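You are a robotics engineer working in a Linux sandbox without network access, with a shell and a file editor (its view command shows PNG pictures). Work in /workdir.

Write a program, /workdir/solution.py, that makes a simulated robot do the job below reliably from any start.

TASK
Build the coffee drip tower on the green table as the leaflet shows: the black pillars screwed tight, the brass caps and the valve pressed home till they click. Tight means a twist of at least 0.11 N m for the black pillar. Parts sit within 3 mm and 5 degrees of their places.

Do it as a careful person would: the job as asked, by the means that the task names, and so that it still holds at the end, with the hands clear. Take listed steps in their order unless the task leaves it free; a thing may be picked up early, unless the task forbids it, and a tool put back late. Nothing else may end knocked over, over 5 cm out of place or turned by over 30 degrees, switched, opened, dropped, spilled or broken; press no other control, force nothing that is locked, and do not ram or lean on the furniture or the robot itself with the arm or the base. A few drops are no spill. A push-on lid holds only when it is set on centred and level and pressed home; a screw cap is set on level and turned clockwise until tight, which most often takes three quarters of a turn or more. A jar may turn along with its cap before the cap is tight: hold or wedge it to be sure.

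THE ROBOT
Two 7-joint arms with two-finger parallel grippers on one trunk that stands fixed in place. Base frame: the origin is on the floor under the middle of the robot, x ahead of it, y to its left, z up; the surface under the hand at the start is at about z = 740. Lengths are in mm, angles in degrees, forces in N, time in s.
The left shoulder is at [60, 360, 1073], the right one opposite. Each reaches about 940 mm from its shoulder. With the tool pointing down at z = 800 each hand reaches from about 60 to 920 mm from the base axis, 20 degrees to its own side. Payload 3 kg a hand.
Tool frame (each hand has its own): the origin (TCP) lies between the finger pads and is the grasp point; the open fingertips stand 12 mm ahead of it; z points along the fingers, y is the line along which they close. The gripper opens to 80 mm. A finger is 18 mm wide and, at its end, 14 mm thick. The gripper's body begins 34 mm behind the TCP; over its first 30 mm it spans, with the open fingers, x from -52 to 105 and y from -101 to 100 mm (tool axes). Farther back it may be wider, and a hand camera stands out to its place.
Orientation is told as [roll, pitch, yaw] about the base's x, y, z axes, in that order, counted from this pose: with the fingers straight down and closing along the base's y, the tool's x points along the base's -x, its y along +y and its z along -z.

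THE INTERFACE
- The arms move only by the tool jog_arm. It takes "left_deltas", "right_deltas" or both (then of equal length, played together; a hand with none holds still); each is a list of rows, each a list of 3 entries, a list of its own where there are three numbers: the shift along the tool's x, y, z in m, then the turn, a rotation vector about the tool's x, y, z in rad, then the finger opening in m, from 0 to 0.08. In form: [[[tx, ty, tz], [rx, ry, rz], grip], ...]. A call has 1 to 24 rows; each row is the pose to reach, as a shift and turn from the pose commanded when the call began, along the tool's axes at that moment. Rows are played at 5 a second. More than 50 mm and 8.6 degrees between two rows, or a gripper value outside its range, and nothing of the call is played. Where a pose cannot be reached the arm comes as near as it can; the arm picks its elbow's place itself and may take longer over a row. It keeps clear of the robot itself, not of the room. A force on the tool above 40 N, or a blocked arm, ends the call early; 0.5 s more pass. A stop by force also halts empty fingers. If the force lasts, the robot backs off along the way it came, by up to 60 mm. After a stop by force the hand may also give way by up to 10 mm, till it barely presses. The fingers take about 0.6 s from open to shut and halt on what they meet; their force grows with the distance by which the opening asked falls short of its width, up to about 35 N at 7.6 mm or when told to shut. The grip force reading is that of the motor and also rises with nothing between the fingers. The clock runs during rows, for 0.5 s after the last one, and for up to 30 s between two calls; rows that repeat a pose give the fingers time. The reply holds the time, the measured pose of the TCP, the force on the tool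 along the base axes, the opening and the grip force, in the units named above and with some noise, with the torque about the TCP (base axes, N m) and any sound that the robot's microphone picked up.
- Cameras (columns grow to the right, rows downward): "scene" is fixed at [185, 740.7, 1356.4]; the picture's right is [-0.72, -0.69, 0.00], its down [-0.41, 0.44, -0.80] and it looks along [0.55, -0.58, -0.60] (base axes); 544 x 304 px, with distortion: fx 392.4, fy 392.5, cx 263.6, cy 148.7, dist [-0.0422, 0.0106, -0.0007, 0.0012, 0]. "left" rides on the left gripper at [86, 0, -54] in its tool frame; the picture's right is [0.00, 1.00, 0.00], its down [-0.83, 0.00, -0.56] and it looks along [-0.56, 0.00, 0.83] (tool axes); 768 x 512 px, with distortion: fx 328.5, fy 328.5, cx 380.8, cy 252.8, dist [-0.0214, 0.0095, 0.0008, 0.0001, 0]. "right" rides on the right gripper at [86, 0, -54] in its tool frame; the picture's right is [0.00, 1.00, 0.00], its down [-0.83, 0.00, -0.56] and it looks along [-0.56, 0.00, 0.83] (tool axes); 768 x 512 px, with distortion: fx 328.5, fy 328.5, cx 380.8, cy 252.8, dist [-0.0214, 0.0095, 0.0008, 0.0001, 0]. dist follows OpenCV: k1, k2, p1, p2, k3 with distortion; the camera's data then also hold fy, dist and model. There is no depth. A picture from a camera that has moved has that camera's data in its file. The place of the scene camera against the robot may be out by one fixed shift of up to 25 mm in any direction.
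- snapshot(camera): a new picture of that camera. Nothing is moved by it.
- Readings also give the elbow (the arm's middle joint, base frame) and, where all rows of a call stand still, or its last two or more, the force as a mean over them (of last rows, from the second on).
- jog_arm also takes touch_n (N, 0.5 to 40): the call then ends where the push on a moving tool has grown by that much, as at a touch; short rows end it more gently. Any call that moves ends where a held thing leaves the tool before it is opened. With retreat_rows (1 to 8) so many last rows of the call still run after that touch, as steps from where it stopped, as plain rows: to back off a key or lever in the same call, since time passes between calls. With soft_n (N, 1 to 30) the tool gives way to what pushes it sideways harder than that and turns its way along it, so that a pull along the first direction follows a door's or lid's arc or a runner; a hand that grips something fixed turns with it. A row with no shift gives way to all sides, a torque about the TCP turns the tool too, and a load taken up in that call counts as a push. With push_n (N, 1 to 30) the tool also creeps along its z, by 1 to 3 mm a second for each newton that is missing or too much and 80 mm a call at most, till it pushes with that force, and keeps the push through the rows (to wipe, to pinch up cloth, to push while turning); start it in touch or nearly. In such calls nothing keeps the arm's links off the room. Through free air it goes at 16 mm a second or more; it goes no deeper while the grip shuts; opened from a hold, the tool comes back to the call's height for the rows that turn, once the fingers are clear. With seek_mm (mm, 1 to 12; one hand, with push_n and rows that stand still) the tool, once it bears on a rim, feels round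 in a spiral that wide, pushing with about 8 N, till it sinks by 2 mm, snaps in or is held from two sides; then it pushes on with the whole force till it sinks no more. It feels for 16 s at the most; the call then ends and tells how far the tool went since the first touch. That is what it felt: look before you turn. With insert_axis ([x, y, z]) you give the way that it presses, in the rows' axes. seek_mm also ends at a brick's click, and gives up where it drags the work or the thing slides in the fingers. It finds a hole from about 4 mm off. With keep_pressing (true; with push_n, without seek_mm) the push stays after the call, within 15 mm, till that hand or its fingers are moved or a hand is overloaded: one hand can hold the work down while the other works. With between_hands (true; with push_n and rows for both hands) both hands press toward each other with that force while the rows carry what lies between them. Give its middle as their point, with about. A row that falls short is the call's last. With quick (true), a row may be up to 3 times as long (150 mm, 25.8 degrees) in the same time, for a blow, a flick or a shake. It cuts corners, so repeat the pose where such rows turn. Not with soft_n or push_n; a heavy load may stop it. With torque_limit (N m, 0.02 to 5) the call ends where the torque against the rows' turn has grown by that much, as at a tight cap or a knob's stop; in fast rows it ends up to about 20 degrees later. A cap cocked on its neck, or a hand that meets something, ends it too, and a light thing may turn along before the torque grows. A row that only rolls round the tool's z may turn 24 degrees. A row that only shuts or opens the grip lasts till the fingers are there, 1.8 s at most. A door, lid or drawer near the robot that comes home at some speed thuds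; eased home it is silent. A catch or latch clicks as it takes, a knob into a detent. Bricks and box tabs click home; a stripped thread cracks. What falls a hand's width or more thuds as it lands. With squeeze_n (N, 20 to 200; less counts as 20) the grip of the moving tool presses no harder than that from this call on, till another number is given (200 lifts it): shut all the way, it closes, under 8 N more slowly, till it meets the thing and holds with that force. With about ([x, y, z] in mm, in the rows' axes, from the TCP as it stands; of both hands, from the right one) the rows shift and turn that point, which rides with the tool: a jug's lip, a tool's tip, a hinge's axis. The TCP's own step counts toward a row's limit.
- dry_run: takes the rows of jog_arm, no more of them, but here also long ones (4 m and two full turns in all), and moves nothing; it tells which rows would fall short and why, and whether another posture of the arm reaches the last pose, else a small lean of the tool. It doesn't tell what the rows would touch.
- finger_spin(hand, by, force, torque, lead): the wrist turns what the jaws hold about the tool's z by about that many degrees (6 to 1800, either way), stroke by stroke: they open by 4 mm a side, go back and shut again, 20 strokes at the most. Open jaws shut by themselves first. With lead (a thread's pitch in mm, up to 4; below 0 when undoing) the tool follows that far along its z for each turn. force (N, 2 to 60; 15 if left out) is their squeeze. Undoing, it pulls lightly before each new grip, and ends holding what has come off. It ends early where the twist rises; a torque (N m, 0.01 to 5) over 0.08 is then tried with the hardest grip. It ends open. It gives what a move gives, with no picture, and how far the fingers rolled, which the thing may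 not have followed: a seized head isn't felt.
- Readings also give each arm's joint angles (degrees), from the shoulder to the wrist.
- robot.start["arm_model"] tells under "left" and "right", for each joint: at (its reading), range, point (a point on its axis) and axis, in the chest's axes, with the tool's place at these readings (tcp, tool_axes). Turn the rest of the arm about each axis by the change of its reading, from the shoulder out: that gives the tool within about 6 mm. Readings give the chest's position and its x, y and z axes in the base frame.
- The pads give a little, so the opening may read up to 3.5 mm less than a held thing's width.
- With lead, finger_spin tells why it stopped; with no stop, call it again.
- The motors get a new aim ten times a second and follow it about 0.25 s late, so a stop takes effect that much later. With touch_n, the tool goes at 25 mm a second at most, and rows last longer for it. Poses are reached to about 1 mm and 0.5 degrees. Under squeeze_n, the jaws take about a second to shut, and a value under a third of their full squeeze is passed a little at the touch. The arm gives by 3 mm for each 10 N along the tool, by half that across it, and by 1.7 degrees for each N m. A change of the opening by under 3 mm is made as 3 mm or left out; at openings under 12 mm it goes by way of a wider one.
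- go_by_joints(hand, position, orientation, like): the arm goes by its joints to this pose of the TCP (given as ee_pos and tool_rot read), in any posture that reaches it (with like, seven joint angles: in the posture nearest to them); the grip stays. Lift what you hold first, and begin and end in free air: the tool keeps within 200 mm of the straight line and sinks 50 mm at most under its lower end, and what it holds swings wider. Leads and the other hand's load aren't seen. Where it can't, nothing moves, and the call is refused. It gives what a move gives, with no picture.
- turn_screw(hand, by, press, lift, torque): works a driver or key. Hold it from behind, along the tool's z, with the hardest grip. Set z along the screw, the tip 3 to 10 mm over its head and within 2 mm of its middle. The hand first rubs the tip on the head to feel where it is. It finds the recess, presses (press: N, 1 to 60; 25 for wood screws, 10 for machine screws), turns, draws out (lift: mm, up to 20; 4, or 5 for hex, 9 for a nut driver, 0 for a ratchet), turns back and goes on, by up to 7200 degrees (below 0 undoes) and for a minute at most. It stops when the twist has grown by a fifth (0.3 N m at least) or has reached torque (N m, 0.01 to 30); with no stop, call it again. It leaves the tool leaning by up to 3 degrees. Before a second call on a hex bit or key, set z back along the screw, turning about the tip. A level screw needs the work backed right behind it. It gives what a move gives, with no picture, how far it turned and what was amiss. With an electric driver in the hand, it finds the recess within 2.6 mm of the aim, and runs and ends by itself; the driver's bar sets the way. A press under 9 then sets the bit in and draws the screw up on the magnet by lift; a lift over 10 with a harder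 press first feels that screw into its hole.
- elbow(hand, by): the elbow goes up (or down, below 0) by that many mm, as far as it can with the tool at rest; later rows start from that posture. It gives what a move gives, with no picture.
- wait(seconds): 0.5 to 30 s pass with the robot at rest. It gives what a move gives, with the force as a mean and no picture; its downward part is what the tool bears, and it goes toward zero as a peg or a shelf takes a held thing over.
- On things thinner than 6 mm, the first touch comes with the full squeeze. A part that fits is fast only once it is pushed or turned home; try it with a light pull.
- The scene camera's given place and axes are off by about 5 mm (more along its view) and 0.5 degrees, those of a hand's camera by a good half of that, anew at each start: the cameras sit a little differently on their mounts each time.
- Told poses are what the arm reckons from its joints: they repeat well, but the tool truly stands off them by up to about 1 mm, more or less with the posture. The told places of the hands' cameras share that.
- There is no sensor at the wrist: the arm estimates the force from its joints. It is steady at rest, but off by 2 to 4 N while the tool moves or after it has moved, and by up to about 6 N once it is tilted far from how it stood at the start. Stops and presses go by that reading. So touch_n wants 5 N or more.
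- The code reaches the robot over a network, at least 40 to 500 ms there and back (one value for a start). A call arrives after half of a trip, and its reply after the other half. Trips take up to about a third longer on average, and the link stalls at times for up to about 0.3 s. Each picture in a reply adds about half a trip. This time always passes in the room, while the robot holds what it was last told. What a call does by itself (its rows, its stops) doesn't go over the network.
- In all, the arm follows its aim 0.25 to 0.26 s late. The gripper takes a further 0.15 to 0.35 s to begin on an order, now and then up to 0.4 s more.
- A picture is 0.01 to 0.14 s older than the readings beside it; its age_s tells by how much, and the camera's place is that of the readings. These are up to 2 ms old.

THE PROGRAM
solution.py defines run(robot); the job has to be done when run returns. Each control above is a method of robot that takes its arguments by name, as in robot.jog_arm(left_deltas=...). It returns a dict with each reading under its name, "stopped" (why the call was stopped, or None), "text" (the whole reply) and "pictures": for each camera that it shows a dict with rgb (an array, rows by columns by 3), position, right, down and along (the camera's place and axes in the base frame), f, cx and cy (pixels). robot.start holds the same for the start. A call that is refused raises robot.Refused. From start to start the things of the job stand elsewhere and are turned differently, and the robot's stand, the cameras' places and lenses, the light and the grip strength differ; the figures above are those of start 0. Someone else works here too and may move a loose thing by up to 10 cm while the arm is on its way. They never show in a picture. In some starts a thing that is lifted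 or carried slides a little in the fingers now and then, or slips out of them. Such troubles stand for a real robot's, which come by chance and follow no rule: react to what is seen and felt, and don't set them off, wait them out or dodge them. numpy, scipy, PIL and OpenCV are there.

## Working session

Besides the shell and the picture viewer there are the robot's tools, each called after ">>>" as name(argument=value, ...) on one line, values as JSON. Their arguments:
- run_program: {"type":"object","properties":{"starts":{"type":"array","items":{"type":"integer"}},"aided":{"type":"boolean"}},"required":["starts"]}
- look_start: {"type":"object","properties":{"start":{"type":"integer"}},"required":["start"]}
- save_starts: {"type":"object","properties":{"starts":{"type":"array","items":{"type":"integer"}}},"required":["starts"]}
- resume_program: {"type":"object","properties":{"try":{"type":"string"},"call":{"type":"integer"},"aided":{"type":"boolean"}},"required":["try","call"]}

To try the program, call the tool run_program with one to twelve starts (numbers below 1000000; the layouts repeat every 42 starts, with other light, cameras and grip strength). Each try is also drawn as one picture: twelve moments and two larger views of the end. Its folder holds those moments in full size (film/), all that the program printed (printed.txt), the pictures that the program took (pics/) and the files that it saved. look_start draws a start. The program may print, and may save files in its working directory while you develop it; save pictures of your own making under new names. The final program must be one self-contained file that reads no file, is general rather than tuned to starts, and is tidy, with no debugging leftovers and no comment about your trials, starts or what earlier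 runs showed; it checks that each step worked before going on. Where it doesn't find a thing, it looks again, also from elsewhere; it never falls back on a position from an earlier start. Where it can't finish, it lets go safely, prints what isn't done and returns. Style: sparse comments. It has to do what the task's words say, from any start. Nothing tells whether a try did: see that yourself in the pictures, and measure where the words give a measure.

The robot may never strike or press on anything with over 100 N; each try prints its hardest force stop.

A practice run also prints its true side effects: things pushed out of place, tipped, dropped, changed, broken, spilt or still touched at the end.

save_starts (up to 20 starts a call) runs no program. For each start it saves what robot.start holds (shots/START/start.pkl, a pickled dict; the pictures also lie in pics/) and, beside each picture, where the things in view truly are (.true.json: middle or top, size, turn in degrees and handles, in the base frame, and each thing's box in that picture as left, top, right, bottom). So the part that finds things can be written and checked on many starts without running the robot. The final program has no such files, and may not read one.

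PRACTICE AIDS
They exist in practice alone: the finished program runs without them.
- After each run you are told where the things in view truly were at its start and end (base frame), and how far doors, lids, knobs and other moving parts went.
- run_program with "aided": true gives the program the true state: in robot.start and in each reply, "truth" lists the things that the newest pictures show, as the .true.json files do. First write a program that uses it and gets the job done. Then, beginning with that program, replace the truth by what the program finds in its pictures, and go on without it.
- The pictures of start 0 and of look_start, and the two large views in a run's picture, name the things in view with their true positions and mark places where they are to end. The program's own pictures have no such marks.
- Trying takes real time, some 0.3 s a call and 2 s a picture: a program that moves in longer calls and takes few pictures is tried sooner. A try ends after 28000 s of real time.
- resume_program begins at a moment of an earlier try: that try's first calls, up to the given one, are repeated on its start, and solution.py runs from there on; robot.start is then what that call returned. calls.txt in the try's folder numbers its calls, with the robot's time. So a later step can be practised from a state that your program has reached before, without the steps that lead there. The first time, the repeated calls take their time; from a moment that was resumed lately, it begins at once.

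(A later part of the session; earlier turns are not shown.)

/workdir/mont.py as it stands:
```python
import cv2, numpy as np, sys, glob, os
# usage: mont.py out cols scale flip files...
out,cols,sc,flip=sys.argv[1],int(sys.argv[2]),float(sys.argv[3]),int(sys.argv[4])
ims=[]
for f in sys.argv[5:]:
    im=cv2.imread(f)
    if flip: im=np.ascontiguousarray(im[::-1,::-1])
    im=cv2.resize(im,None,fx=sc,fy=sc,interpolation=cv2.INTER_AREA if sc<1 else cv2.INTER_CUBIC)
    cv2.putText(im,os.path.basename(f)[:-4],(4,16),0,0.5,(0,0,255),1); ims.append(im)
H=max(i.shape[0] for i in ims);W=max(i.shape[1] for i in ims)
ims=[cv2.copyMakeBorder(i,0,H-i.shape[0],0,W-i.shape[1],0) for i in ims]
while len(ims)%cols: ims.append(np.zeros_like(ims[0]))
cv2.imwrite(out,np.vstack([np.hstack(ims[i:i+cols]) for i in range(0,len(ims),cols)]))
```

```bash
cd /workdir; cat src/30_arm.py src/40_plan.py src/45_bench.py
```

```text
# ---------------------------------------------------------------- the arms

def between(a, b, share):
    return Pose(a.p + (b.p - a.p) * share, a.R @ turn(turn_of(a.R.T @ b.R) * share))


def steps_to(a, b, shift=40.0, swing=7.5):
    turning = turn_of(a.R.T @ b.R)
    count = max(1, math.ceil(dist(a.p, b.p) / shift), math.ceil(np.linalg.norm(turning) / swing))
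    shares = np.arange(1, count + 1)[:, None] / count
    return [Pose(p, a.R @ R) for p, R in zip(a.p + (b.p - a.p) * shares, turn(turning * shares))]


class Arm:
    def __init__(self, robot, name, state):
        self.robot, self.name, self.state = robot, name, state
        self.opening = min(80.0, self.gap)
        self.fix = Pose(np.zeros(3))
        self.part = self.hold = None
        self.heard = ""

    @property
    def pose(self):
        rpy = Rotation.from_euler("xyz", self.state[self.name + "_tool_rot"], degrees=True)
        return Pose(self.state[self.name + "_ee_pos"], rpy.as_matrix() @ DOWN)

    @property
    def gap(self):
        return float(self.state[self.name + "_finger_gap"])

    @property
    def load(self):
        return [(self.part.kind, self.pose @ self.hold)] if self.part else []

    def call(self, control, **arguments):
        try:
            reply = getattr(self.robot, control)(**arguments)
        except self.robot.Refused as refusal:
            raise Trouble(f"{control} was refused: {refusal}") from refusal
        self.state.update(reply)
        self.heard += "".join(line for line in reply["text"].splitlines() if line.startswith("heard"))
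        return reply

    def rows(self, poses):
        back = self.pose.inv()
        moves = [back @ pose for pose in poses]
        return [[(m.p / 1000).tolist(), np.radians(turn_of(m.R)).tolist(), self.opening / 1000] for m in moves]

    def jog(self, poses, **options):
        return self.call("jog_arm", **{self.name + "_deltas": self.rows(poses)}, **options)

    def move(self, *stations, shift=40.0, **options):
        """Goes through the stations in straight lines, easing in and out of each; gives why it stopped, if it did."""
        poses = []
        for a, b in zip((self.pose, *stations), stations):
            steps = steps_to(a, b, shift)
            if len(steps) > 2 and shift > 10:
                steps = [between(a, steps[0], 0.4), *steps[:-1], between(steps[-2], b, 0.6), b]
            poses += steps + [b] * (b is not stations[-1])
        for i in range(0, len(poses), 24):
            stopped = self.jog(poses[i:i + 24], **options)["stopped"]
            if stopped:
                return stopped
        return None

    def lift(self, by, **options):
        return self.move(self.pose.shifted(Z * by), **options)

    def grip(self, opening, **options):
        self.opening = float(np.clip(opening, 0, 80))
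        self.jog([self.pose] * 2, **options)

    def look(self):
        return View(self.robot.snapshot(camera=self.name)["pictures"][self.name], self.gap, self.fix)


# ---------------------------------------------------------------- planning

def clearance(room, arm, pose):
    """The least gap round the arm, its hand and what it holds."""
    boxes = hand_boxes(max(arm.gap, arm.opening))
    gap = min(heights(pose, boxes).min(), room.gaps(pose, boxes).min(), room.arm_gap(pose, Posture(arm.name, pose)) + 5)
    return min(gap, room.gap_round(arm.part.kind, pose @ arm.hold)) if arm.part else gap


def facing_out(hand, p):
    return tool(bearing(p - SHOULDER[hand]))


def within_reach(hand, pose):
    """The pose, drawn level toward the middle of the arm's range as far as need be."""
    for _ in range(40):
        posture = Posture(hand, pose)
        if posture.excess < 0 and posture.strain < 3:
            break
        pose = pose.shifted(unit((SHOULDER[hand] + X * 450 - pose.p) * [1, 1, 0]) * 15)
    return pose


def route(room, arm, goal, margin):
    """The shortest way with this margin, from a family of ways over and round things, as a list of stations."""
    hand, start, known = arm.name, arm.pose, {}
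    ends = [(pose.p, clearance(room, arm, pose) - 1.5, Posture(hand, pose).excess + 1) for pose in (start, goal)]

    def clear(pose):
        return Posture(hand, pose).excess < max([0] + [excess - 0.02 * dist(p, pose.p) for p, _, excess in ends]) and \
            clearance(room, arm, pose) >= min([margin] + [gap + (margin - 10) / 60 * dist(p, pose.p) for p, gap, _ in ends])

    def passable(a, b):
        if (a, b) not in known:
            known[a, b] = all(map(clear, steps_to(a, b, 16, 6)[::-1]))
        return known[a, b]

    def refuges(pose):
        inward = unit((SHOULDER[hand] - pose.p) * [1, 1, 0])
        spots = [(pose.p + Z * up + inward * pull, pull) for up in (0, 50, 110, 180, 270, 370) for pull in (0, 70, 150, 280)]
        found = [Pose(p, pose.R) for p, pull in spots[1:] if pull < 200]
        found += [Pose(p, facing_out(hand, p)) for p, pull in spots[1:]]
        return [pose] + [spot for spot in found if spot.p[2] < 1260 and clear(spot)]

    def effort(a, b):
        return dist(a.p, b.p) + 2.5 * twist(a, b) + 40 * (a is not b)

    ways = sorted(itertools.product(refuges(start), refuges(goal)), key=lambda w: effort(start, w[0]) + effort(*w) + effort(w[1], goal))
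    for a, b in ways:
        if (a is start or passable(start, a)) and (b is goal or passable(b, goal)) and passable(a, b):
            return [a] * (a is not start) + [b] * (b is not goal) + [goal]
    return None


def toe(lean):
    """How far the fingertips reach below the TCP."""
    return 12 * math.cos(math.radians(lean)) + 9 * abs(math.sin(math.radians(lean)))


def hold_on(kind, lean, side=0, deeper=0):
    """An upright part's pose in the frame of a tool that holds it; side is for the rings, which are held by their wall."""
    R = tool(30 if kind is BLACK else 0, lean)
    grasp = Pose(Z * (kind.tip - deeper + toe(lean)) - R[:, 2] * [3.5, 3.5, 0], R)
    if kind is RING:
        grasp = upright(heading(60) * 31.4, 60 + 90 * side) @ grasp
    return grasp.inv()


def hold_lying(part, lean, yaw, along, aside=0, above=0):
    """The same for a part on its side, held that far along it; at yaw 0 the camera looks toward its top."""
    ahead = bearing(part.pose.axis) + yaw
    R, p = tool(ahead, lean), part.pose(Z * along)
    floor = part.floor if part.kind is CAP else p[2] - part.kind.width / 2
    p += heading(ahead) * aside - 3.5 * R[:, 2]
    p[2] = max(p[2], floor + 1.2 + above + toe(lean))
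    return Pose(p, R).inv() @ part.pose


def fits_hand(kind, hold):
    return Room(hold(kind.skin)).gaps(Pose(np.zeros(3)), hand_boxes(kind.width)[4:]).min() > 4


def span(kind, hold):
    """The part's width between the fingers."""
    askew = min(abs(hold.axis[1]), 1)
    return kind.width if kind is not CAP else 8 + 8 * math.sqrt(1 - askew ** 2) + 12 * askew


def centred(kind, found, planned):
    """The hold once the closing fingers have drawn the part between them."""
    if kind is RING:
        return planned.shifted(Z * (found.p[2] - planned.p[2]))
    return Pose([found.p[0], planned.p[1], found.p[2]], planned.R)


def awkwardness(room, hand, pose, gap, rise):
    """The cost of working at pose and of coming down there from that far above; infinite where that can't be done."""
    boxes, cost = hand_boxes(gap), 0.0
    least = min(40.0, 4 + heights(pose, boxes[4:]).min())
    if least < 6.5 or room.has_failed(hand, pose):
        return math.inf
    for share in np.linspace(0, 1, 2 + int(rise / 25)):
        spot = pose.shifted(Z * rise * share)
        posture = Posture(hand, spot)
        if posture.excess > 0:
            return math.inf
        gaps = room.gaps(spot, boxes)
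        least = min(least, 1.5 * gaps[:4].min() + 1, gaps[4:].min(), room.arm_gap(spot, posture))
        if least < 2.5:
            return math.inf
        cost = max(cost, posture.strain)
    return cost + 30 / least


# ---------------------------------------------------------------- what stands where, and how to move it

class Step:
    """A part's place on the base; it engages over the last entry mm, guided by the parts of these steps."""

    def __init__(self, kind, z, entry, guides, post=None):
        self.kind, self.entry, self.guides = kind, entry, guides
        self.seat = upright([*((0, 0) if post is None else POSTS[post]), z])
        self.rise = {CARAFE: 130, FILTER: 80, VALVE: 90, CAP: 25}.get(kind, entry + 35)
        self.placed, self.fast = kind is BASE, kind not in (BLACK, CAP, VALVE)

    @property
    def done(self):
        return self.placed and self.fast


def leaflet():
    base = Step(BASE, 0, 0, [])
    black = [Step(BLACK, 23, 11, [base], k) for k in range(3)]
    carafe = Step(CARAFE, 23, 6, [base] + black)
    low = Step(RING, 123, 24, black)
    glass = Step(GLASS, 115, 18, [low])
    inside = [Step(FILTER, 119, 9, [glass]), Step(SPREADER, 176, 7, [glass])]
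    beech = [Step(BEECH, 133, 14, [low, black[k]], k) for k in range(3)]
    high = Step(RING, 233, 19, beech)
    caps = [Step(CAP, 243, 9, [beech[k]], k) for k in range(3)]
    tank = Step(TANK, 225, 18, [high])
    valve = Step(VALVE, 216, 12, [tank])
    return [base, *black, carafe, low, glass, *inside, *beech, high, *caps, tank, valve, Step(COVER, 296, 38, [tank, valve])]


def outline_of(steps):
    outline = Outline()
    for step in steps:
        outline.join(BLACK.plain if step.kind is BLACK else step.kind.outline, step.seat)
    return outline


def alike(pose, period):
    return [pose @ upright([0, 0, 0], a) for a in range(0, 360, period or 15)]


def fitting_holds(part):
    """The holds in which the part can go upright into its place, each with a cost."""
    kind = part.kind
    if part.lying and kind is CAP:
        return [(hold_lying(part, lean, 0, 15), (lean + 40) / 5) for lean in (-40, -34, -28)]
    if part.lying:
        slants = [(hold, cost, angle_between(hold.axis, -Z)) for hold, cost in carrying_holds(part)]
        return [(hold, cost / 2 + slant / 15) for hold, cost, slant in slants if slant < 66 and hold.inv().p[2] > kind.height / 2]
    leans = (0,) if kind in (BLACK, FILTER) else (0, 6, 12, -10, 20, -20, 28, -30, -38)
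    return [(hold_on(kind, lean, side), (lean / 15) ** 2) for lean in leans for side in ((1, -1) if kind is RING else (0,))]


def carrying_holds(part):
    """The holds in which the part can be moved on the table."""
    kind, leans = part.kind, (0, 10, -10, 20, -20, 28, -28, 35, -35, 42, -42, 49, -49)
    if part.lying and kind is CAP:
        return [(hold_lying(part, lean, yaw, 15 if lean <= -28 and yaw == 0 else 10, aside),
                 (lean / 15) ** 2 + (1 + 3 * abs(heading(yaw)[1])) * (yaw % 180 > 0) + abs(aside) / 2)
                for lean in leans for yaw in range(0, 360, 15) for aside in (0, 4, -4)]
    if part.lying:
        places = {VALVE: (103,), FILTER: (46,), CARAFE: (58,), GLASS: (54, 44), TANK: (64, 52)}.get(kind, (84, 72, 55, 35, 15))
        holds = [(hold_lying(part, lean, yaw, along, above=above), (lean / 25) ** 2 + (places[0] - along) / 20 + above)
                 for lean in leans for yaw in (0, 180) for along in places
                 for above in ((0, 6, 12) if kind in (BLACK, BEECH) else (0,))]
        return [(hold, cost) for hold, cost in holds if fits_hand(kind, hold)]
    deeper = {FILTER: 3, SPREADER: 7, COVER: 7}.get(kind, 0)
    return [(hold_on(kind, lean, side, deeper), (lean / 15) ** 2) for lean in leans for side in ((1, -1) if kind is RING else (0,))]


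def easiest(room, hand, poses, hold, gap, rise):
    back = hold.inv()
    return min(((awkwardness(room, hand, pose @ back, gap, rise), pose) for pose in poses), key=lambda option: option[0])


Transfer = collections.namedtuple("Transfer", "cost hand part hold start end")
NO_TRANSFER = Transfer(math.inf, None, None, None, None, None)


def by_cost(transfers):
    return sorted((transfer for transfer in transfers if transfer.cost < math.inf), key=lambda transfer: transfer.cost)


def cheapest(transfers):
    return (by_cost(transfers) + [NO_TRANSFER])[0]


def with_pick(room, part, transfers, spare=0.0):
    """Adds to each transfer how to take the part; keeps those that cost at most spare more than the best."""
    starts = [part.pose] if part.lying else alike(part.pose, part.kind.period)
    found, least = [], math.inf
    for transfer in by_cost(transfers):
        if transfer.cost < least + spare:
            cost, start = easiest(room, transfer.hand, starts, transfer.hold, span(part.kind, transfer.hold) + part.kind.slack, 60)
            found.append(transfer._replace(cost=transfer.cost + cost, part=part, start=start))
            least = min(least, found[-1].cost)
    return [transfer for transfer in by_cost(found) if transfer.cost <= least + spare]


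def with_put(room, transfer, ends, gap, rise):
    cost, end = easiest(room, transfer.hand, ends, transfer.hold, gap, rise)
    return transfer._replace(cost=transfer.cost + cost, end=end)


def either_hand(part, holds):
    return [Transfer(cost, hand, part, hold, None, None) for hand in HANDS for hold, cost in holds]


def picks(room, part, spare=0.0, holds=carrying_holds):
    return with_pick(room, part, either_hand(part, holds(part)), spare)


def toppled(part):
    return part.lying and part.kind not in (CAP, VALVE)


class Bench:
    def __init__(self):
        self.steps = leaflet()
        self.base = self.table = None
        self.loose, self.failed = [], []
        self.clutter = np.zeros((0, 3))

    def tower(self, before=None):
        """The parts of the tower as it is, or as it will be when that step is due."""
        built = [step for step in self.steps if step.placed] if before is None else self.steps[:self.steps.index(before)]
        return [(step.kind, self.base @ step.seat) for step in built if self.base]

    def things(self, without=None, before=None):
        return self.tower(before) + [(part.kind, part.pose) for part in self.loose if part is not without]

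    def room(self, things):
        return Room(np.vstack([self.clutter] + [pose(kind.skin) for kind, pose in things]), self.failed)

    def missing(self, kind):
        return sum(step.kind is kind and not step.placed for step in self.steps) - sum(part.kind is kind for part in self.loose)

    def take_stock(self, views, middle, reach, dropped):
        """Looks for the missing parts in these views; tells whether all are known now."""
        spots, ledges = self.table.spots(middle, reach, 2.5), None
        if dropped:
            plates = cKDTree(self.clutter).query(spots + Z * 12, distance_upper_bound=11)[0] < 11
            ledges = [spots[plates] + Z * 12, spots[np.linalg.norm(spots - self.base.p, axis=1) < BASE.radius] + Z * 23]
        for kind in LOOKS:
            if self.missing(kind) > 0:
                self.loose += find_parts(views, kind, spots, self.missing(kind), self.things(), ledges)
        return not any(self.missing(kind) for kind in LOOKS)

    def map_clutter(self, views):
        rack = find_rack(views, self.loose)
        self.clutter = self.table.clutter(self.things())
        if rack:
            outside = (abs(rack.inv()(self.clutter)[:, :2] - RACK_MIDDLE) > RACK_SIZE / 2 + 20).any(1)
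            self.clutter = np.vstack([self.clutter[outside], rack(rack_skin())])

    def free_spots(self, room, part):
        """Bare places near the robot with most room round them."""
        spots = self.table.spots((550, self.base.p[1]), 420, 30)
        spots = spots[(abs(spots[:, 0] - 560) < 165) & self.table.at(self.table.bare, spots) & (self.table.at(self.table.leeway, spots) > 70)]
        gaps = np.array([np.hypot(*(room.points[:, :2] - p[:2]).T).min() for p in spots])
        merit = 200 + np.minimum(gaps, 120) - 0.1 * np.hypot(*(spots - [520, 0, 0])[:, :2].T) \
            + 0.3 * np.minimum(np.hypot(*(spots - self.base.p)[:, :2].T), 260)
        return peaks(spots, merit * (gaps > 25 + (part.kind.height / 2 if part.lying else part.kind.radius)), 100, 6)

    def ways_in(self, step, part, room):
        kind, ways = step.kind, either_hand(part, fitting_holds(part))
        seats = alike((self.base @ step.seat).shifted(Z * 22 * (kind is FILTER)), 120 if kind is RING else 0)
        return ways if toppled(part) else [with_put(room, way, seats, kind.width + kind.leave, step.rise) for way in ways]

    def direct(self, step, part):
        room = self.room(self.things(part))
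        return NO_TRANSFER if toppled(part) else cheapest(with_pick(room, part, self.ways_in(step, part, room)))

    def shifting(self, step, part, holds, rest):
        """A transfer to a spot where the part rests as rest does at the origin, and from where it can be taken on."""
        now, then, kind = self.room(self.things(part)), self.room(self.things(part, step)), part.kind
        taken, model = picks(now, part, 8, holds)[:24], Part(kind, rest, 0)
        rests = [Part(kind, upright(spot, yaw) @ rest) for spot in self.free_spots(then, model)
                 for yaw in (range(0, 360, 30) if model.lying else (0,))]
        ways = by_cost(self.ways_in(step, model, then))[:30] if taken else []
        best = NO_TRANSFER
        for onward in by_cost(cheapest(with_pick(then, rest, ways)) for rest in rests):
            ends = [onward.part.pose] if model.lying else alike(onward.part.pose, 120 if kind is RING else 0)
            if kind is FILTER and part.lying and not model.lying:
                ends = [end @ Pose(Z * 8, turn(Y * tip)) for end in ends for tip in (26, -26)]
            for transfer in taken:
                if transfer.cost + onward.cost + 1 < best.cost:
                    transfer = transfer._replace(cost=transfer.cost + onward.cost)
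                    best = cheapest([best, with_put(now, transfer, ends, span(kind, transfer.hold) + 8, 50)])
        return best

    def staging(self, step, part):
        """A transfer to a better spot on the table; a toppled part is stood up there if it can be."""
        raised = self.shifting(step, part, fitting_holds, upright(np.zeros(3))) if toppled(part) else NO_TRANSFER
        return raised if raised.cost < 30 else cheapest([raised, self.shifting(step, part, carrying_holds, part.at_origin)])

    def last_step(self, kind):
        return [step for step in self.steps if step.kind is kind][-1]

    def unblocking(self, part):
        """A transfer that clears another loose part out of the way to this one."""
        for way in picks(self.room(self.tower()), part, 3)[:1]:
            grasp, gap = way.start @ way.hold.inv(), span(part.kind, way.hold) + part.kind.slack
            costs = [(awkwardness(Room(other.pose(other.kind.skin)), way.hand, grasp, gap, 60), other) for other in self.loose if other is not part]
            for cost, other in sorted(costs, key=lambda item: -item[0]):
                if cost > min(c for c, _ in costs) + 3:
                    transfer = self.staging(self.last_step(other.kind), other)
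                    if transfer.part:
                        return transfer
        return NO_TRANSFER

    def walled_in(self, part, after):
        """Whether the part has to be moved before this step, because the step makes it much harder to take."""
        due = self.last_step(part.kind)
        if self.steps.index(due) <= self.steps.index(after):
            return False
        if part.ease is None:
            part.ease = [cheapest(picks(self.room(self.tower(step)), part)).cost for step in (None, due)]
        now, later = part.ease
        if later <= now + 3:
            return False
        return cheapest(picks(self.room(self.tower(self.steps[self.steps.index(after) + 1])), part)).cost > now + 2

    def aside(self, step, part):
        transfer = self.staging(step, part)
        return transfer if transfer.part else self.unblocking(part)

    def plan(self, step):
        """The next transfer toward this step, and whether it ends in the step's place."""
        for part in sorted(self.loose, key=toppled, reverse=True):
            if toppled(part) or part.kind is CAP and part.floor > TABLE + 5 or self.walled_in(part, step):
                transfer = self.aside(step if part.kind is step.kind else self.last_step(part.kind), part)
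                if transfer.part:
                    return transfer, False
        parts = [part for part in self.loose if part.kind is step.kind]
        direct = cheapest(self.direct(step, part) for part in parts)
        staged = cheapest(self.staging(step, part) for part in parts) if direct.cost > 14 else NO_TRANSFER
        if direct.cost < staged.cost + 3:
            return direct, True
        for transfer in itertools.chain([staged], map(self.unblocking, parts)):
            if transfer.part:
                return transfer, False
        raise Trouble("no way to take and place the " + step.kind.name)
```

```bash
cd /workdir; cat src/50_job.py; cat exp/hooks.py exp/e7.py
```

```text
# ---------------------------------------------------------------- the job

PARK = {"left": Pose([430, 500, 1100], tool(0)), "right": Pose([430, -500, 1100], tool(0))}
NUDGES = ((0, 0), (1.3, 0), (-1.3, 0), (0, 0), (0, 1.3), (0, -1.3), (2.6, 0), (-2.6, 0))


class Job(Bench):
    def __init__(self, robot):
        super().__init__()
        state = dict(robot.start)
        self.arms = {name: Arm(robot, name, state) for name in HANDS}
        self.lost_near = None

    def screen(self, arm, near, without=None):
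        return screen_round(self.things(without) + arm.load, near)

    def built(self):
        return outline_of(step for step in self.steps if step.placed)

    def travel(self, arm, goal):
        for other in self.arms.values():
            if other is not arm and goal is not PARK[arm.name] and dist(other.pose.p, PARK[other.name].p) > 30:
                self.travel(other, PARK[other.name])
        room = self.room(self.things())
        way = route(room, arm, goal, 22) or route(room, arm, goal, 11)
        if way is None:
            raise Trouble(f"no clear way for the {arm.name} arm")
        stopped = arm.move(*way)
        self.check_grip(arm)
        if stopped or dist(arm.pose.p, goal.p) > 6 or twist(arm.pose, goal) > 3:
            raise Trouble(f"the {arm.name} arm did not get there: {stopped or 'out of reach'}")

    def approach(self, arm, pose, rise):
        """Goes to that far above the pose; a pose that can't be got to is not planned again."""
        held = arm.part
        try:
            self.travel(arm, pose.shifted(Z * rise))
        except Trouble:
            if arm.part is held:
                self.failed.append((arm.name, pose))
            raise

    def look_from(self, arm, poses):
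        """Views from these poses, or from as near to them as there is room and reach for."""
        views, room, arm.opening = [], self.room(self.things()), 80
        for pose in poses:
            options = (within_reach(arm.name, pose.shifted(Z * up)) for up in (0, 50, 100, 150, 200))
            for option in (o for o in options if clearance(room, arm, o) > 25):
                with contextlib.suppress(Trouble):
                    self.travel(arm, option)
                views.append(arm.look())
                break
        return views

    # ------------------------------------------------------------ looking for things

    def overview(self, arm):
        side, centre = SIDE[arm.name], self.base.p * [1, 1, 0]
        spots = ((-150, 300, -18), (30, 290, -8), (40, 70, -12), (-150, 70, -18))
        return self.look_from(arm, [Pose(centre + [x, side * y, 1030], tool(0, lean)) for x, y, lean in spots])

    def close_ups(self, arm, p, height):
        yaws = [bearing(p - SHOULDER[arm.name]) + SIDE[arm.name] * a for a in (75, 0, -85)]
        return self.look_from(arm, [Pose(p * [1, 1, 0] - heading(yaw) * 35 + Z * height, tool(yaw)) for yaw in yaws])

    def survey(self, pictures):
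        """Finds the base, calibrates both hand cameras on it, and finds the parts."""
        views = [View(pictures[hand], arm.gap, arm.fix) for hand, arm in self.arms.items()]
        base, score = find_base(views, (650, 50), 450)
        for arm, (x, y) in itertools.product(self.arms.values(), ((450, 200), (600, 0))):
            if score < 0.55:
                views += self.look_from(arm, [Pose([x, y * SIDE[arm.name], 1080], tool(0, -10))])
                base, score = find_base(views, (650, 50), 450)
        if score < 0.4:
            raise Trouble("the base was not found")
        self.base, views = base, []
        for arm in self.arms.values():
            wide = self.overview(arm)
            close = self.close_ups(arm, self.base.p, 915)
            arm.fix, self.base = calibrate(close + wide[2:], self.base)
            for view in wide:
                view.correct(arm.fix)
            views += wide + close
        self.table = Table(views, self.base.p)
        self.take_stock(views, self.base.p, 560, False)
        self.map_clutter(views)

    def searches(self):
        """Sets of views, with the middle and reach of what they cover: round the loss, overall, then piece by piece."""
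        def round_about(p):
            arm = min(self.arms.values(), key=lambda a: dist(SHOULDER[a.name], p) + 0.3 * dist(a.pose.p, p))
            return self.close_ups(arm, p, 930), p, 190

        if self.lost_near is not None:
            yield round_about(self.lost_near)
        yield [view for arm in self.arms.values() for view in self.overview(arm)], self.base.p, 560
        for x, y in ((120, 0), (-150, 0), (0, 200), (0, -200), (150, 300), (150, -300), (-170, 300), (-170, -300)):
            yield round_about(self.base.p + [x, y, 0])

    def refresh(self, views):
        """Finds the tower again, and forgets the parts that are no longer where they were."""
        if sum(view.sees(view.project(self.base(girdle(60, 22)))).mean() for view in views) >= 1.5:
            base, score = follow(views, self.built(), self.base, screen_round(self.things(), self.base.p))
            if score < 0.4:
                base, _ = find_base(views, self.base.p, 130, self.built(), self.base.yaw)
                moved = [(step.kind, base @ step.seat) for step in self.steps if step.placed and base]
                base, score = follow(views, self.built(), base, Screen(moved)) if base else (None, 0)
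            self.base = base if score >= 0.4 else self.base
        for part in list(self.loose):
            hidden, (colour, marks, _) = screen_round(self.things(part), part.middle), LOOKS[part.kind]
            near = [view for view in views if dist(view.cam.p, part.middle) < 380]
            if votes(near, part.pose(marks), colour, hidden)[1].mean() >= 2 and likeness(near, part, hidden) < 0.12:
                self.loose.remove(part)

    def find_in_seat(self, views, step):
        """Looks for a missing part in or just above this step's place."""
        kind, seat = step.kind, self.base @ step.seat
        hidden = screen_round([thing for thing in self.things() if (kind, thing[0]) != (FILTER, GLASS)], seat.p, kind)
        part = find_askew(views, kind, seat, hidden)
        if match(views, kind.plain, part.pose, hidden=hidden)[0] > 0.45 and likeness(views, part, hidden) > 0.2:
            offset = part.pose.p - seat.p
            step.placed = math.hypot(*offset[:2]) < 3 and offset[2] < (3 if step.fast else 9) and angle_between(part.pose.axis, Z) < 5
            if not step.placed:
                self.loose.append(Part(kind, tilted(part.middle, part.pose.axis, kind) if part.lying else part.pose))

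    def seek(self, step):
        """Looks for the missing parts until they are found or it has looked everywhere."""
        for views, middle, reach in self.searches():
            self.refresh(views)
            if self.missing(step.kind) and not step.placed and dist(middle[:2], self.base.p[:2]) < 120:
                self.find_in_seat(views, step)
            if self.take_stock(views, middle, reach, True):
                break
        self.lost_near = None

    def lose(self, part, near):
        if part in self.loose:
            self.loose.remove(part)
        self.lost_near = near

    # ------------------------------------------------------------ taking and placing

    def take(self, arm, part, hold):
        kind, width = part.kind, span(part.kind, hold)
        arm.opening = min(width + kind.slack, 80)
        planned = part.pose @ hold.inv()
        self.approach(arm, planned, 60)
        view, hidden = arm.look(), self.screen(arm, part.pose.p, part)
        half, pitch = (180, 10) if kind is CAP and part.lying else (12, 2) if part.lying else (kind.period / 2, 3)
        part.pose, _ = locate([view], part.outline, part.pose, 9, np.arange(-half, half + 1, pitch), hidden=hidden)
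        grasp = part.pose @ hold.inv()
        if likeness([view], part, hidden) < 0.33:
            self.lose(part, part.middle)
            raise Trouble(f"the {kind.name} is not where it was")
        if awkwardness(self.room(self.things(part)), arm.name, grasp, arm.opening, 60) == math.inf and \
                (dist(grasp.p, planned.p) > 2.5 or twist(grasp, planned) > 6):
            raise Trouble(f"the {kind.name} has moved")
        if arm.move(grasp.shifted(Z * 35)) or arm.move(grasp, shift=5, touch_n=9) or dist(arm.pose.p, grasp.p) > 3:
            self.failed.append((arm.name, grasp))
            arm.move(grasp.shifted(Z * 60))
            raise Trouble(f"the fingers did not get to the {kind.name}")
        arm.grip(0)
        if not kind.width - 4 < arm.gap < width + 3:
            arm.grip(width + kind.slack)
            arm.move(grasp.shifted(Z * 60))
            self.lose(part, part.middle)
            raise Trouble(f"the fingers missed the {kind.name}")
        self.loose.remove(part)
        arm.part, arm.hold = part, centred(kind, arm.pose.inv() @ part.pose, hold)
        arm.lift(20, shift=6)
        arm.lift(40)
        self.check_grip(arm)

    def check_grip(self, arm):
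        if arm.part and arm.gap < arm.part.kind.width - 5:
            part, arm.part, arm.hold = arm.part, None, None
            self.lose(part, arm.pose.p)
            raise Trouble(f"the {part.kind.name} slipped out")

    def check_hold(self, arm, view):
        """Measures how the part sits in the fingers."""
        self.check_grip(arm)
        hold, score = fit_hold(view, arm.part, arm.hold)
        if score > 0.3:
            arm.hold = hold
        return score

    def check_tower(self, arm, view, step):
        """Finds the tower again and gives the step's place."""
        hidden, sidelong = self.screen(arm, self.base.p), arm.part.lying
        base, score = follow([view], self.built(), self.base, hidden, not sidelong)
        if score < 0.33:
            self.lost_near = self.base.p
            raise Trouble("the tower is not where it was")
        if not sidelong:
            self.base = base
        found = refine([view], outline_of(step.guides), lambda x: base @ upright([x[0], x[1], 0], x[2]),
                       (0.4, 0.4, 0.15 if step.kind is RING else 1e-3), hidden, (2.5, 1.5, 1.5))
        return found @ step.seat

    def insert(self, arm, step, end):
        """Lowers the held part into its place, turned as in end."""
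        kind, spin = step.kind, upright(np.zeros(3), round((end.yaw - self.base.yaw) / 5) * 5)
        planned = end @ arm.hold.inv()
        self.approach(arm, planned, step.rise)
        for ahead, aside in NUDGES:
            view = arm.look()
            self.check_hold(arm, view)
            goal = self.check_tower(arm, view, step) @ spin @ arm.hold.inv()
            goal = goal.shifted(np.cross(Z, goal.R[:, 1]) * -ahead + goal.R[:, 1] * aside)
            if twist(goal, planned) > 12 + abs(wrap(end.yaw - (self.base @ spin).yaw)):
                raise Trouble(f"the {kind.name} has tipped in the fingers")
            arm.move(Pose([*goal.p[:2], arm.pose.p[2]], goal.R))
            self.check_grip(arm)
            touched = arm.move(goal.shifted(Z * (step.entry + 4)), shift=5, touch_n=8) or \
                arm.move(goal.shifted(Z * -10), shift=1.3, touch_n=6)
            short = arm.pose.p[2] - goal.p[2]
            if touched and arm.gap > kind.width - 5 and short < {BLACK: 6.5, CAP: 6, VALVE: 7}.get(kind, 3):
                return short
            if arm.gap < kind.width - 5:
                arm.grip(kind.width + kind.leave)
                self.let_go(arm, step.rise - short)
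                self.lost_near = self.base.p
                raise Trouble(f"the {kind.name} slipped out")
            arm.lift(step.rise - short, shift=10)
        self.failed.append((arm.name, planned))
        raise Trouble(f"the {kind.name} does not go into its place")

    def let_go(self, arm, rise):
        arm.grip(max(arm.gap + 3, span(arm.part.kind, arm.hold) + arm.part.kind.leave))
        arm.part = arm.hold = None
        arm.lift(25, shift=8)
        arm.lift(max(rise - 25, 10))

    def set_down(self, arm, end):
        part = arm.part
        self.approach(arm, end @ arm.hold.inv(), 50)
        if end.axis[2] > 0.7:
            self.check_hold(arm, arm.look())
        goal = end @ arm.hold.inv()
        arm.move(goal.shifted(Z * 40))
        touched = arm.move(goal.shifted(Z * 5), shift=5, touch_n=8) or arm.move(goal.shifted(Z * -10), shift=1.3, touch_n=6)
        self.check_grip(arm)
        if not touched or arm.pose.p[2] > goal.p[2] + 9:
            self.failed.append((arm.name, goal))
            arm.move(goal.shifted(Z * 55), shift=10)
            raise Trouble(f"the {part.kind.name} did not come down on the table")
        self.let_go(arm, 55)
        if dist(end.p, part.pose.p) > 1:
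            part = Part(part.kind, upright([*end.p[:2], TABLE], end.yaw) if end.axis[2] > 0.7 else end)
        self.loose.append(part)

    def put_away(self, arm):
        """Sets the held part down on a free spot, or where it came from."""
        part, room = arm.part, self.room(self.things())
        ends = [upright(spot, yaw) @ part.at_origin for spot in self.free_spots(room, part) for yaw in range(0, 360, 30)]
        cost, end = easiest(room, arm.name, ends + alike(part.pose, 360 if part.lying else 60), arm.hold, part.kind.width + 8, 50)
        if cost == math.inf:
            raise Trouble(f"no place to put the {part.kind.name} down")
        self.set_down(arm, end)

    # ------------------------------------------------------------ making fast

    def screw(self, arm):
        """Turns the pillar between the fingers till the twist is well above what is asked."""
        for angle in (1000, 460, 60, 60, 300):
            if "torque asked" in arm.call("finger_spin", hand=arm.name, by=angle, force=25, torque=0.14, lead=1.0)["text"]:
                arm.call("finger_spin", hand=arm.name, by=14, force=25, torque=0.25, lead=1.0)
                return True
        return False

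    def press(self, arm):
        """Presses straight down till it clicks, harder the second time."""
        for force in (30, 37):
            if "snap" not in arm.heard:
                arm.lift(-36, shift=1.5, touch_n=force)
        return "snap" in arm.heard

    def fasten(self, step):
        """Goes back to a part that sits in its place, to screw it tight or to press it home with shut fingers."""
        kind, seat = step.kind, self.base @ step.seat
        hold, gap = (hold_on(BLACK, 0), 36) if kind is BLACK else (Pose(Z * (kind.height + 14), DOWN).inv(), 0)
        room = self.room([(other, pose) for other, pose in self.things() if dist(pose.p, seat.p) > 1])
        cost, pose, arm = min(((*easiest(room, name, alike(seat, 0), hold, gap, 50), arm) for name, arm in self.arms.items()),
                              key=lambda option: option[0])
        if cost == math.inf:
            raise Trouble(f"no way to get at the {kind.name}")
        arm.opening, arm.heard = gap, ""
        self.approach(arm, pose @ hold.inv(), 50)
        blocked = arm.lift(-50 if kind is BLACK else -62, shift=3, touch_n=7)
        step.fast = (not blocked and self.screw(arm)) if kind is BLACK else self.press(arm)
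        arm.opening = arm.gap
        arm.lift(55, shift=10)
        self.check_seat(arm, step)
        if not step.fast:
            raise Trouble(f"the {kind.name} is not fast")

    def check_seat(self, arm, step):
        """Makes sure that the part is seen in its place; also follows the tower."""
        view, kind = arm.look(), step.kind
        if view.tool.axis[2] < -0.8:
            base, score = follow([view], self.built(), self.base, screen_round(self.things(), self.base.p))
            self.base = base if score > 0.4 else self.base
        seat = self.base @ step.seat
        others = [(other, pose) for other, pose in self.things() if dist(pose.p, seat.p) > 1 and (kind, other) != (FILTER, GLASS)]
        pose, score = locate([view], BLACK.plain if kind is BLACK else kind.outline, seat, 5, hidden=screen_round(others, seat.p))
        step.placed = score > 0.4 and dist(pose.p, seat.p) < 4
        if not step.placed:
            self.lost_near = seat.p
            raise Trouble(f"the {kind.name} is not seen in its place")
        return score, (pose.p - seat.p)[:2]

    def bring(self, step):
        """Makes one transfer toward this step."""
        transfer, final = self.plan(step)
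        arm, transfer.part.pose = self.arms[transfer.hand], transfer.start
        self.take(arm, transfer.part, transfer.hold)
        if not final:
            return self.set_down(arm, transfer.end)
        arm.heard = ""
        self.insert(arm, step, transfer.end)
        if step.kind is BLACK:
            if math.hypot(*arm.hold.inv().p[:2]) > 1.2 or angle_between(arm.hold.axis, -Z) > 1.5:
                pillar = arm.pose @ arm.hold
                arm.grip(34)
                arm.move(upright(pillar.p, pillar.yaw) @ transfer.hold.inv(), shift=2)
            step.fast = self.screw(arm)
        elif not step.fast:
            step.fast = self.press(arm)
        self.let_go(arm, {CARAFE: 130, CAP: 40}.get(step.kind, 55))
        step.placed = True
        self.check_seat(arm, step)

    def advance(self, step):
        for arm in self.arms.values():
            self.check_grip(arm)
            if arm.part:
                self.put_away(arm)
        if self.lost_near is not None or not step.placed and not any(part.kind is step.kind for part in self.loose):
            self.seek(step)
        if not step.placed:
            self.bring(step)
        elif not step.fast:
            self.fasten(step)

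    def do(self, step):
        """Keeps at a step through setbacks; a part that only won't click doesn't hold up the rest."""
        setbacks = 0
        for _ in range(30):
            if step.done or step.placed and step.kind is not BLACK and setbacks > 2:
                return
            try:
                self.advance(step)
            except Trouble as trouble:
                print(f"Setback: {trouble}.")
                setbacks += 1
                if setbacks > 8:
                    break
        raise Trouble(f"gave up on the {step.kind.name}")

    def wind_up(self):
        """Sets down whatever is held and takes the hands clear."""
        for arm in self.arms.values():
            for _ in range(3):
                with contextlib.suppress(Trouble):
                    self.check_grip(arm)
                    if arm.part:
                        self.put_away(arm)
            with contextlib.suppress(Trouble):
                if arm.part:
                    arm.lift(TABLE - arm.pose.p[2], shift=5, touch_n=7)
                    self.let_go(arm, 80)
                self.travel(arm, PARK[arm.name])


def run(robot):
    job = Job(robot)
    try:
        job.survey(robot.start["pictures"])
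        if any(job.missing(kind) for kind in LOOKS):
            job.seek(job.steps[0])
        for step in job.steps:
            job.do(step)
    except Trouble as trouble:
        print(f"Stopped: {trouble}.")
    job.wind_up()
    undone = [step.kind.name + (" (in place but not fast)" if step.placed else "") for step in job.steps if not step.done]
    print("Not done: " + ", ".join(undone) if undone else "The drip tower is built.")
def hook(name):
    def deco(f):
        old=getattr(Job,name)
        setattr(Job,name,lambda self,*a,**k:f(old,self,*a,**k))
    return deco
D=lambda g:'%.0f/%.0f'%(wrap(bearing(g.R[:,1])-90),np.degrees(np.arcsin(-g.R[2,0])))
@hook('plan')
def _(old,self,step):
    t=time.process_time(); r=old(self,step); (cost,hand,part,hold,start,end),final=r
    log('PLAN',part.kind.name,hand,'cost %.1f'%cost,'pick',part.middle,D(start@hold.inv()),'put' if final else 'stage %s'%end.p,D(end@hold.inv()),'%.1fs'%(time.process_time()-t)); return r
_likeness=likeness
def likeness(views,part,hidden=None):
    s=_likeness(views,part,hidden)
    if len(views)==1 and views[0] is N.get('view') and not N.get('seeking'): log('  likeness %.2f'%s,part.middle,truth_of(part.kind,part.middle),overlay(views[0],[(part.outline,part.pose,hidden)],part.kind.name,pad=60))
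    return s
@hook('seek')
def _(old,self,step):
    N['seeking']=True; log('SEEK',self.lost_near)
    try: old(self,step)
    finally: N['seeking']=False
@hook('refresh')
def _(old,self,views):
    L=list(self.loose); b=self.base; old(self,views); log('  refresh',len(views),'base',self.base.p[:2]-b.p[:2],'%.1f'%(self.base.yaw-b.yaw),'forgot',[(p.kind.name,p.middle) for p in L if p not in self.loose])
@hook('find_in_seat')
def _(old,self,views,step):
    n=len(self.loose); old(self,views,step); log('  in seat',step.placed,[(p.middle,p.pose.axis) for p in self.loose[n:]])
@hook('fasten')
def _(old,self,step):
    log('FASTEN',step.kind.name); old(self,step)
@hook('take')
def _(old,self,arm,part,hold):
    p0=part.pose; old(self,arm,part,hold); log('  took: moved',part.pose.p-p0.p,'gap',arm.gap,'hold',relative(arm.hold,hold))
@hook('take_stock')
def _(old,self,views,middle,reach,dropped):
    n=len(self.loose); r=old(self,views,middle,reach,dropped); log('  stock',len(views),r,[(p.kind.name,np.round(p.middle).tolist(),round(angle_between(p.pose.axis,Z)),round(p.score,2))+((truth_of(p.kind,p.middle),) if dropped else ()) for p in self.loose[n:]]); return r
@hook('check_hold')
def _(old,self,arm,view):
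    h0=arm.hold; s=old(self,arm,view); k=arm.part.kind
    tag=overlay(view,[(arm.part.outline,view.tool@arm.hold,None)],'hold'); P=view.tool@arm.hold
    pickle.dump((k.name,h0.p,h0.R,arm.fix.p,arm.fix.R,arm.gap,N['clock'],arm.name,N.get('truth')),open('%s_hold.pkl'%tag,'wb'))
    log('  hold',relative(arm.hold,h0),'score %.2f gap %.1f'%(s,arm.gap),P(Z*k.outline.middle),'tilt %.1f'%angle_between(P.axis,Z),truth_of(k,arm.pose.p),tag); return s
@hook('check_tower')
def _(old,self,arm,view,step):
    try: r=old(self,arm,view,step)
    except Trouble: r=None; raise
    finally:
        hid=self.screen(arm,self.base.p); g=(r or self.base@step.seat)@step.seat.inv(); built=self.built()
        items=[(built,g,hid)]+([(arm.part.kind.outline,view.tool@arm.hold,None)] if arm.part else [])
        log('  tower',self.base.p[:2],'%.1f'%self.base.yaw,'guides',g.p[:2]-self.base.p[:2],'%.1f'%(g.yaw-self.base.yaw),'score %.2f %.2f'%(match([view],built,g,hidden=hid)[0],match([view],outline_of(step.guides),g,hidden=hid)[0]),overlay(view,items,step.kind.name,size=700))
    return r
@hook('insert')
def _(old,self,arm,step,end):
    s=old(self,arm,step,end); log('  inserted: short %.1f'%s); return s
@hook('check_seat')
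def _(old,self,arm,step):
    s=(0,0)
    try: s=old(self,arm,step)
    finally: p=(self.base@step.seat); log('  seat %.2f'%s[0],s[1],'base',self.base.p[:2],'%.1f'%self.base.yaw,truth_of(step.kind,p.p),overlay(N['view'],[(step.kind.outline,p,screen_round(self.things(),p.p))],'seat',pad=60))
@hook('travel')
def _(old,self,arm,goal):
    try: old(self,arm,goal)
    except Trouble as e:
        P=Posture(arm.name,goal); log('  travel failed',e,arm.pose.p,goal.p,turn_of(arm.pose.R.T@goal.R),arm.state[arm.name+'_joint angles'],'model',np.round([P.span,P.bend,P.roll,P.spin]),P.elbow,arm.state[arm.name+'_elbow']); raise
@hook('advance')
def _(old,self,step):
    try: old(self,step)
    except Trouble as e: log('!! TROUBLE',e); raise
    N['n']=N.get('n',0)+1; checkpoint(self,'%02d'%N['n'])
@hook('survey')
def _(old,self,pictures):
    old(self,pictures); checkpoint(self,'00')
@hook('take')
def _(old,self,arm,part,hold):
    old(self,arm,part,hold)
    D=globals().get('DROP')
    if D and D[0][0] in part.kind.name:
        _,xy,up,tip=D.pop(0); now=arm.pose@arm.hold
        if xy=='seat':
            step=[s for s in self.steps if not s.done][0]; R=(N['plan'].end).R; p=(self.base@step.seat).p+[tip,0,up]
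        else:
            R=turn(X*tip)@now.R; p=np.array([*(np.array(xy[1:])+self.base.p[:2] if xy[0]=='b' else xy),TABLE+up])
        self.travel(arm,(Pose(p,R)@arm.hold.inv()).shifted(Z*50)); arm.lift(-50,shift=10)
        arm.grip(arm.gap+14); arm.lift(45); arm.grip(0); log('DROPPED',part.kind.name,p); self.check_grip(arm)
@hook('plan')
def _(old,self,step):
    r=old(self,step); N['plan']=r[0]; return r
def run(robot):
    job=Job(robot)
    try:
        if 'STATES' in globals():
            state=STATES[min(STATES,key=lambda c:abs(c-robot.start['clock']))]; restore(job,state); globals().update(STEPS=state['STEPS'],DROP=state['DROP'])
        else:
            job.survey(robot.start['pictures'])
            if any(job.missing(kind) for kind in LOOKS): job.seek(job.steps[0])
        n=0
        for step in job.steps:
            n+=not step.done
            if n>globals().get('STEPS',99): break
            job.do(step)
        job.wind_up()
        print('finished',job.arms['left'].state['clock'],[s.done for s in job.steps].count(True))
    except Trouble as e: print('TROUBLE',e,[s.done for s in job.steps].count(True))
    except Exception: print(traceback.format_exc()[-900:])
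```

```bash
cd /workdir; cat exp/util.py cp.py; cat tmp/ed.py; ls runs | tail -20; tail -40 runs/028_start34/log.txt | cut -c1-260
```

```text
np.set_printoptions(precision=1,suppress=True,linewidth=170)
import re,pickle,base64,zlib,time,functools,traceback
N={'img':0}; LOG=open('log.txt','w',buffering=1)
def log(*a): print(*a,file=LOG)
def overlay(view,items,name,size=420,pad=25):
    pxs=[trace(view,o,p,h)[1] for o,p,h in items]; px=np.vstack(pxs+[view.project(items[0][1].p[None])] if not len(pxs[0]) else pxs[:1])
    c=(px.min(0)+px.max(0))/2; w=min((px.max(0)-px.min(0)).max()+2*pad,700); s=size/w
    M=np.array([[-s,0,size/2+s*c[0]],[0,-s,size/2+s*c[1]]])
    im=cv2.warpAffine(np.ascontiguousarray(view.rgb[...,::-1]),M,(size,size),flags=cv2.INTER_CUBIC)
    for q,col in zip(pxs,[(255,0,255),(0,255,255),(255,255,0)]):
        for p in q@M[:,:2].T+M[:,2]: cv2.circle(im,(int(p[0]*8),int(p[1]*8)),7,col,-1,cv2.LINE_AA,3)
    N['img']+=1; f='d%03d_%s.jpg'%(N['img'],name.replace(' ','_')); cv2.imwrite(f,im); return f[:4]
_call=Arm.call
def call(self,control,**a):
    r=_call(self,control,**a)
    extra=[l for l in r['text'].split('\n') if l and not l.startswith(('chest','left','right','clock','truth'))]
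    if extra: log('    [%s %s %.0fs]'%(control,self.name,r['clock']),re.sub('stopped in row.*as much as was asked.*tool got','touch',' | '.join(extra))[:200],'z',round(self.pose.p[2],1),'F',np.array(self.state[self.name+'_ft_force']),'gap',self.gap)
    return r
Arm.call=call
_look=Arm.look
def look(self):
    r=self.robot.snapshot(camera=self.name); N['truth']=r.get('truth',[]); N['clock']=r.get('clock'); N['view']=v=View(r['pictures'][self.name],self.gap,self.fix); return v
Arm.look=look
def truth_of(kind,near):
    w=kind.name.split(); T=[t for t in N.get('truth',[]) if w[0] in t['name'] and w[-1] in t['name']]
    if not T: return ''
    t=min(T,key=lambda t:dist(t['centre'],near)); return 'T%s tilt %s'%(t['centre'],t['tilt'])
def relative(hold,ref):
    d=hold@ref.inv(); return '%s %s'%(d.p,turn_of(d.R))
def snapshot_state(job):
    name={id(v):k for k,v in globals().items() if isinstance(v,Kind)}; P=lambda p:(p.p.tolist(),p.R.tolist())
    return dict(base=P(job.base),steps=[(s.placed,s.fast) for s in job.steps],loose=[(name[id(p.kind)],P(p.pose),p.floor) for p in job.loose],
        fix={h:P(a.fix) for h,a in job.arms.items()},opening={h:a.opening for h,a in job.arms.items()},clutter=np.round(job.clutter,1).astype(np.float32),
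        table=(job.table.cells[0,0].tolist(),np.packbits(job.table.top),np.packbits(job.table.bare),len(job.table.top)))
def restore(job,d):
    job.base=Pose(*d['base']); job.loose=[Part(globals()[k],Pose(*p),f) for k,p,f in d['loose']]; job.clutter=np.array(d['clutter'],float)
    for s,done in zip(job.steps,d['steps']): s.placed,s.fast=done if isinstance(done,tuple) else (done,done or s.fast)
    for h,a in job.arms.items(): a.fix=Pose(*d['fix'][h]); a.opening=d['opening'][h]
    o,top,bare,n=d['table']; t=job.table=Table.__new__(Table); t.cells=table_grid(np.array(o)+640,640,4).reshape(n,n,3)
    t.top,t.bare=(np.unpackbits(m)[:n*n].reshape(n,n)>0 for m in (top,bare)); t.leeway=4*cv2.distanceTransform(t.top.astype(np.uint8),cv2.DIST_L2,3)
def checkpoint(job,tag):
    clock=job.arms['left'].state['clock']
    pickle.dump((clock,snapshot_state(job)),open('cp_%s.pkl'%tag,'wb')); log('== checkpoint',tag,'clock',clock,'wall %.0f'%(time.time()-T0))
T0=time.time()
# cp.py RUN:TAG[:STEPS[:DROP]] ... -> exp/state.py holding several states keyed by clock
import sys,pickle,glob,zlib,base64
S={}
for a in sys.argv[1:]:
    run,tag,*rest=a.split(':')
    d=f'/workdir/runs/{run}'
    clock,state=pickle.load(open(f'{d}/cp_{tag}.pkl','rb'))
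    L=[l.split() for l in open(d+'/calls.txt')]
    c=min(L,key=lambda l:abs(float(l[1])-clock))
    state['STEPS']=int(rest[0]) if rest else 99; state['DROP']=eval(rest[1]) if len(rest)>1 else None
    S[clock]=state; print(run,c,clock)
open('/workdir/exp/state.py','w').write('STATES=pickle.loads(zlib.decompress(base64.b64decode(%r)))\n'%base64.b64encode(zlib.compress(pickle.dumps(S))))
def sub(f,a,b,n=1):
    f='/workdir/'+f
    s=open(f).read(); assert s.count(a)>=1,(f,a); assert n==0 or s.count(a)==1,('many',f,a); open(f,'w').write(s.replace(a,b))
def block(f,start,end,new):
    """replace from the line that begins with start up to (not including) the one that begins with end"""
    f='/workdir/'+f
    s=open(f).read(); i=s.index(start); j=s.index(end,i+1) if end else len(s); open(f,'w').write(s[:i]+new+s[j:])
022_start15
022_start17
022_start24
022_start30
022_start34
022_start35
022_start37
022_start4
023_start0
023_start37
024_start14
024_start15
024_start17
024_start30
024_start34
024_start35
025_start30
026_start15
027_start34
028_start34
PLAN drip valve left cost 12.1 pick [ 404.3 -129.4  747.4] -92/-28 put -135/63 0.7s
  likeness 0.69 [ 405.2 -126.9  747.4]  d059
  took: moved [0.8 2.5 0. ] gap 11.0 hold [-0.  -0.  -0.6] [0. 0. 0.]
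  hold [ 0.1  0.  -0.1] [-0.5  0.5  0. ] score 0.67 gap 11.0 [ 580.    13.8 1103.7] tilt 0.6 T[580.0, 14.0, 1106.0] tilt 0 d060
  tower [579.1  12.9] -14.9 guides [0.7 0.2] 0.0 score 0.74 0.74 d061
    [jog_arm left 1476s] touch z 1060.4 F [ 0.8 -0.1  2.2] gap 11.0
  inserted: short 0.3
    [jog_arm left 1480s] heard: snap | touch z 1048.8 F [0.9 1.  1.1] gap 10.8
  seat 0.00 0 base [579.1  12.9] -14.9 T[582.0, 15.0, 1068.0] tilt 0 d062
!! TROUBLE the drip valve is not seen in its place
SEEK [579.1  12.9 956. ]
  refresh 3 base [0. 0.] 0.0 forgot []
  in seat False []
  stock 3 False []
    [jog_arm left 1517s] heard: thud, thud z 1100.9 F [-1.  -1.5 -0.1] gap 79.6
  refresh 8 base [0.2 0.2] 0.1 forgot []
  in seat False []
  stock 8 True [('drip valve', [535.0, 457.0, 758.0], 92, 0.55, 'T[-2.0, 1083.0, 32.0] tilt 90')]
PLAN drip valve left cost 15.2 pick [535.  456.6 757.6] 0/-42 put -75/50 2.2s
  likeness 0.12 [544.1 455.2 757.6]  d063
!! TROUBLE the drip valve is not where it was
SEEK [544.1 455.2 757.6]
  refresh 3 base [0. 0.] 0.0 forgot []
  stock 3 True [('drip valve', [565.0, 456.0, 757.0], 91, 0.59, '')]
PLAN drip valve left cost 20.3 pick [565.4 456.  756.9] -0/-28 put -135/63 2.6s
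  likeness 0.00 [569.1 454.4 756.9]  d064
!! TROUBLE the drip valve is not where it was
SEEK [569.1 454.4 756.9]
  refresh 3 base [0. 0.] 0.0 forgot []
  stock 3 True [('drip valve', [569.0, 492.0, 757.0], 90, 0.43, '')]
PLAN drip valve left cost 14.5 pick [569.5 492.4 756.7] -0/-35 put -135/55 2.5s
  likeness 0.52 [568.5 492.6 756.7]  d065
!! TROUBLE the fingers missed the drip valve
SEEK [568.5 492.6 756.7]
  refresh 3 base [0. 0.] 0.0 forgot []
  stock 3 True [('drip valve', [565.0, 456.0, 757.0], 93, 0.57, '')]
!! TROUBLE no way to take and place the drip valve
!! TROUBLE no way to take and place the drip valve
!! TROUBLE no way to take and place the drip valve
!! TROUBLE no way to take and place the drip valve
```

```bash
cd /workdir; sed -n '555,580p' runs/028_start34/calls.txt | cut -c1-260; ls runs/028_start34/pics | tail -30 | tr '\n' ' '; python3 mont.py tmp/m.png 3 1 0 runs/028_start34/d060_hold.jpg runs/028_start34/d061_drip_valve.jpg runs/028_start34/d062_seat.jpg
```

```text
555 1453.1 s snapshot
556 1454.3 s jog_arm
557 1456.5 s jog_arm
558 1457.9 s jog_arm
559 1459.3 s jog_arm
560 1460.1 s jog_arm
561 1466.0 s jog_arm
562 1466.8 s jog_arm
563 1466.9 s snapshot
564 1468.2 s jog_arm
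565 1471.8 s jog_arm
566 1475.6 s jog_arm
567 1479.8 s jog_arm
568 1481.2 s jog_arm
569 1482.5 s jog_arm
570 1483.4 s jog_arm
571 1483.5 s snapshot
572 1489.1 s jog_arm
573 1490.8 s jog_arm
574 1490.9 s snapshot
575 1494.0 s jog_arm
576 1494.1 s snapshot
577 1497.6 s jog_arm
578 1497.7 s snapshot
579 1506.4 s jog_arm
580 1506.5 s snapshot
635_right.json 635_right.png 638_right.json 638_right.png 640_right.json 640_right.png 643_left.json 643_left.png 645_left.json 645_left.png 647_left.json 647_left.png 649_left.json 649_left.png 651_left.json 651_left.png 653_left.json 653_left.png 655_left.json 655_left.png 657_left.json 657_left.png 659_left.json 659_left.png 666_left.json 666_left.png 668_left.json 668_left.png 671_left.json 671_left.png 
```

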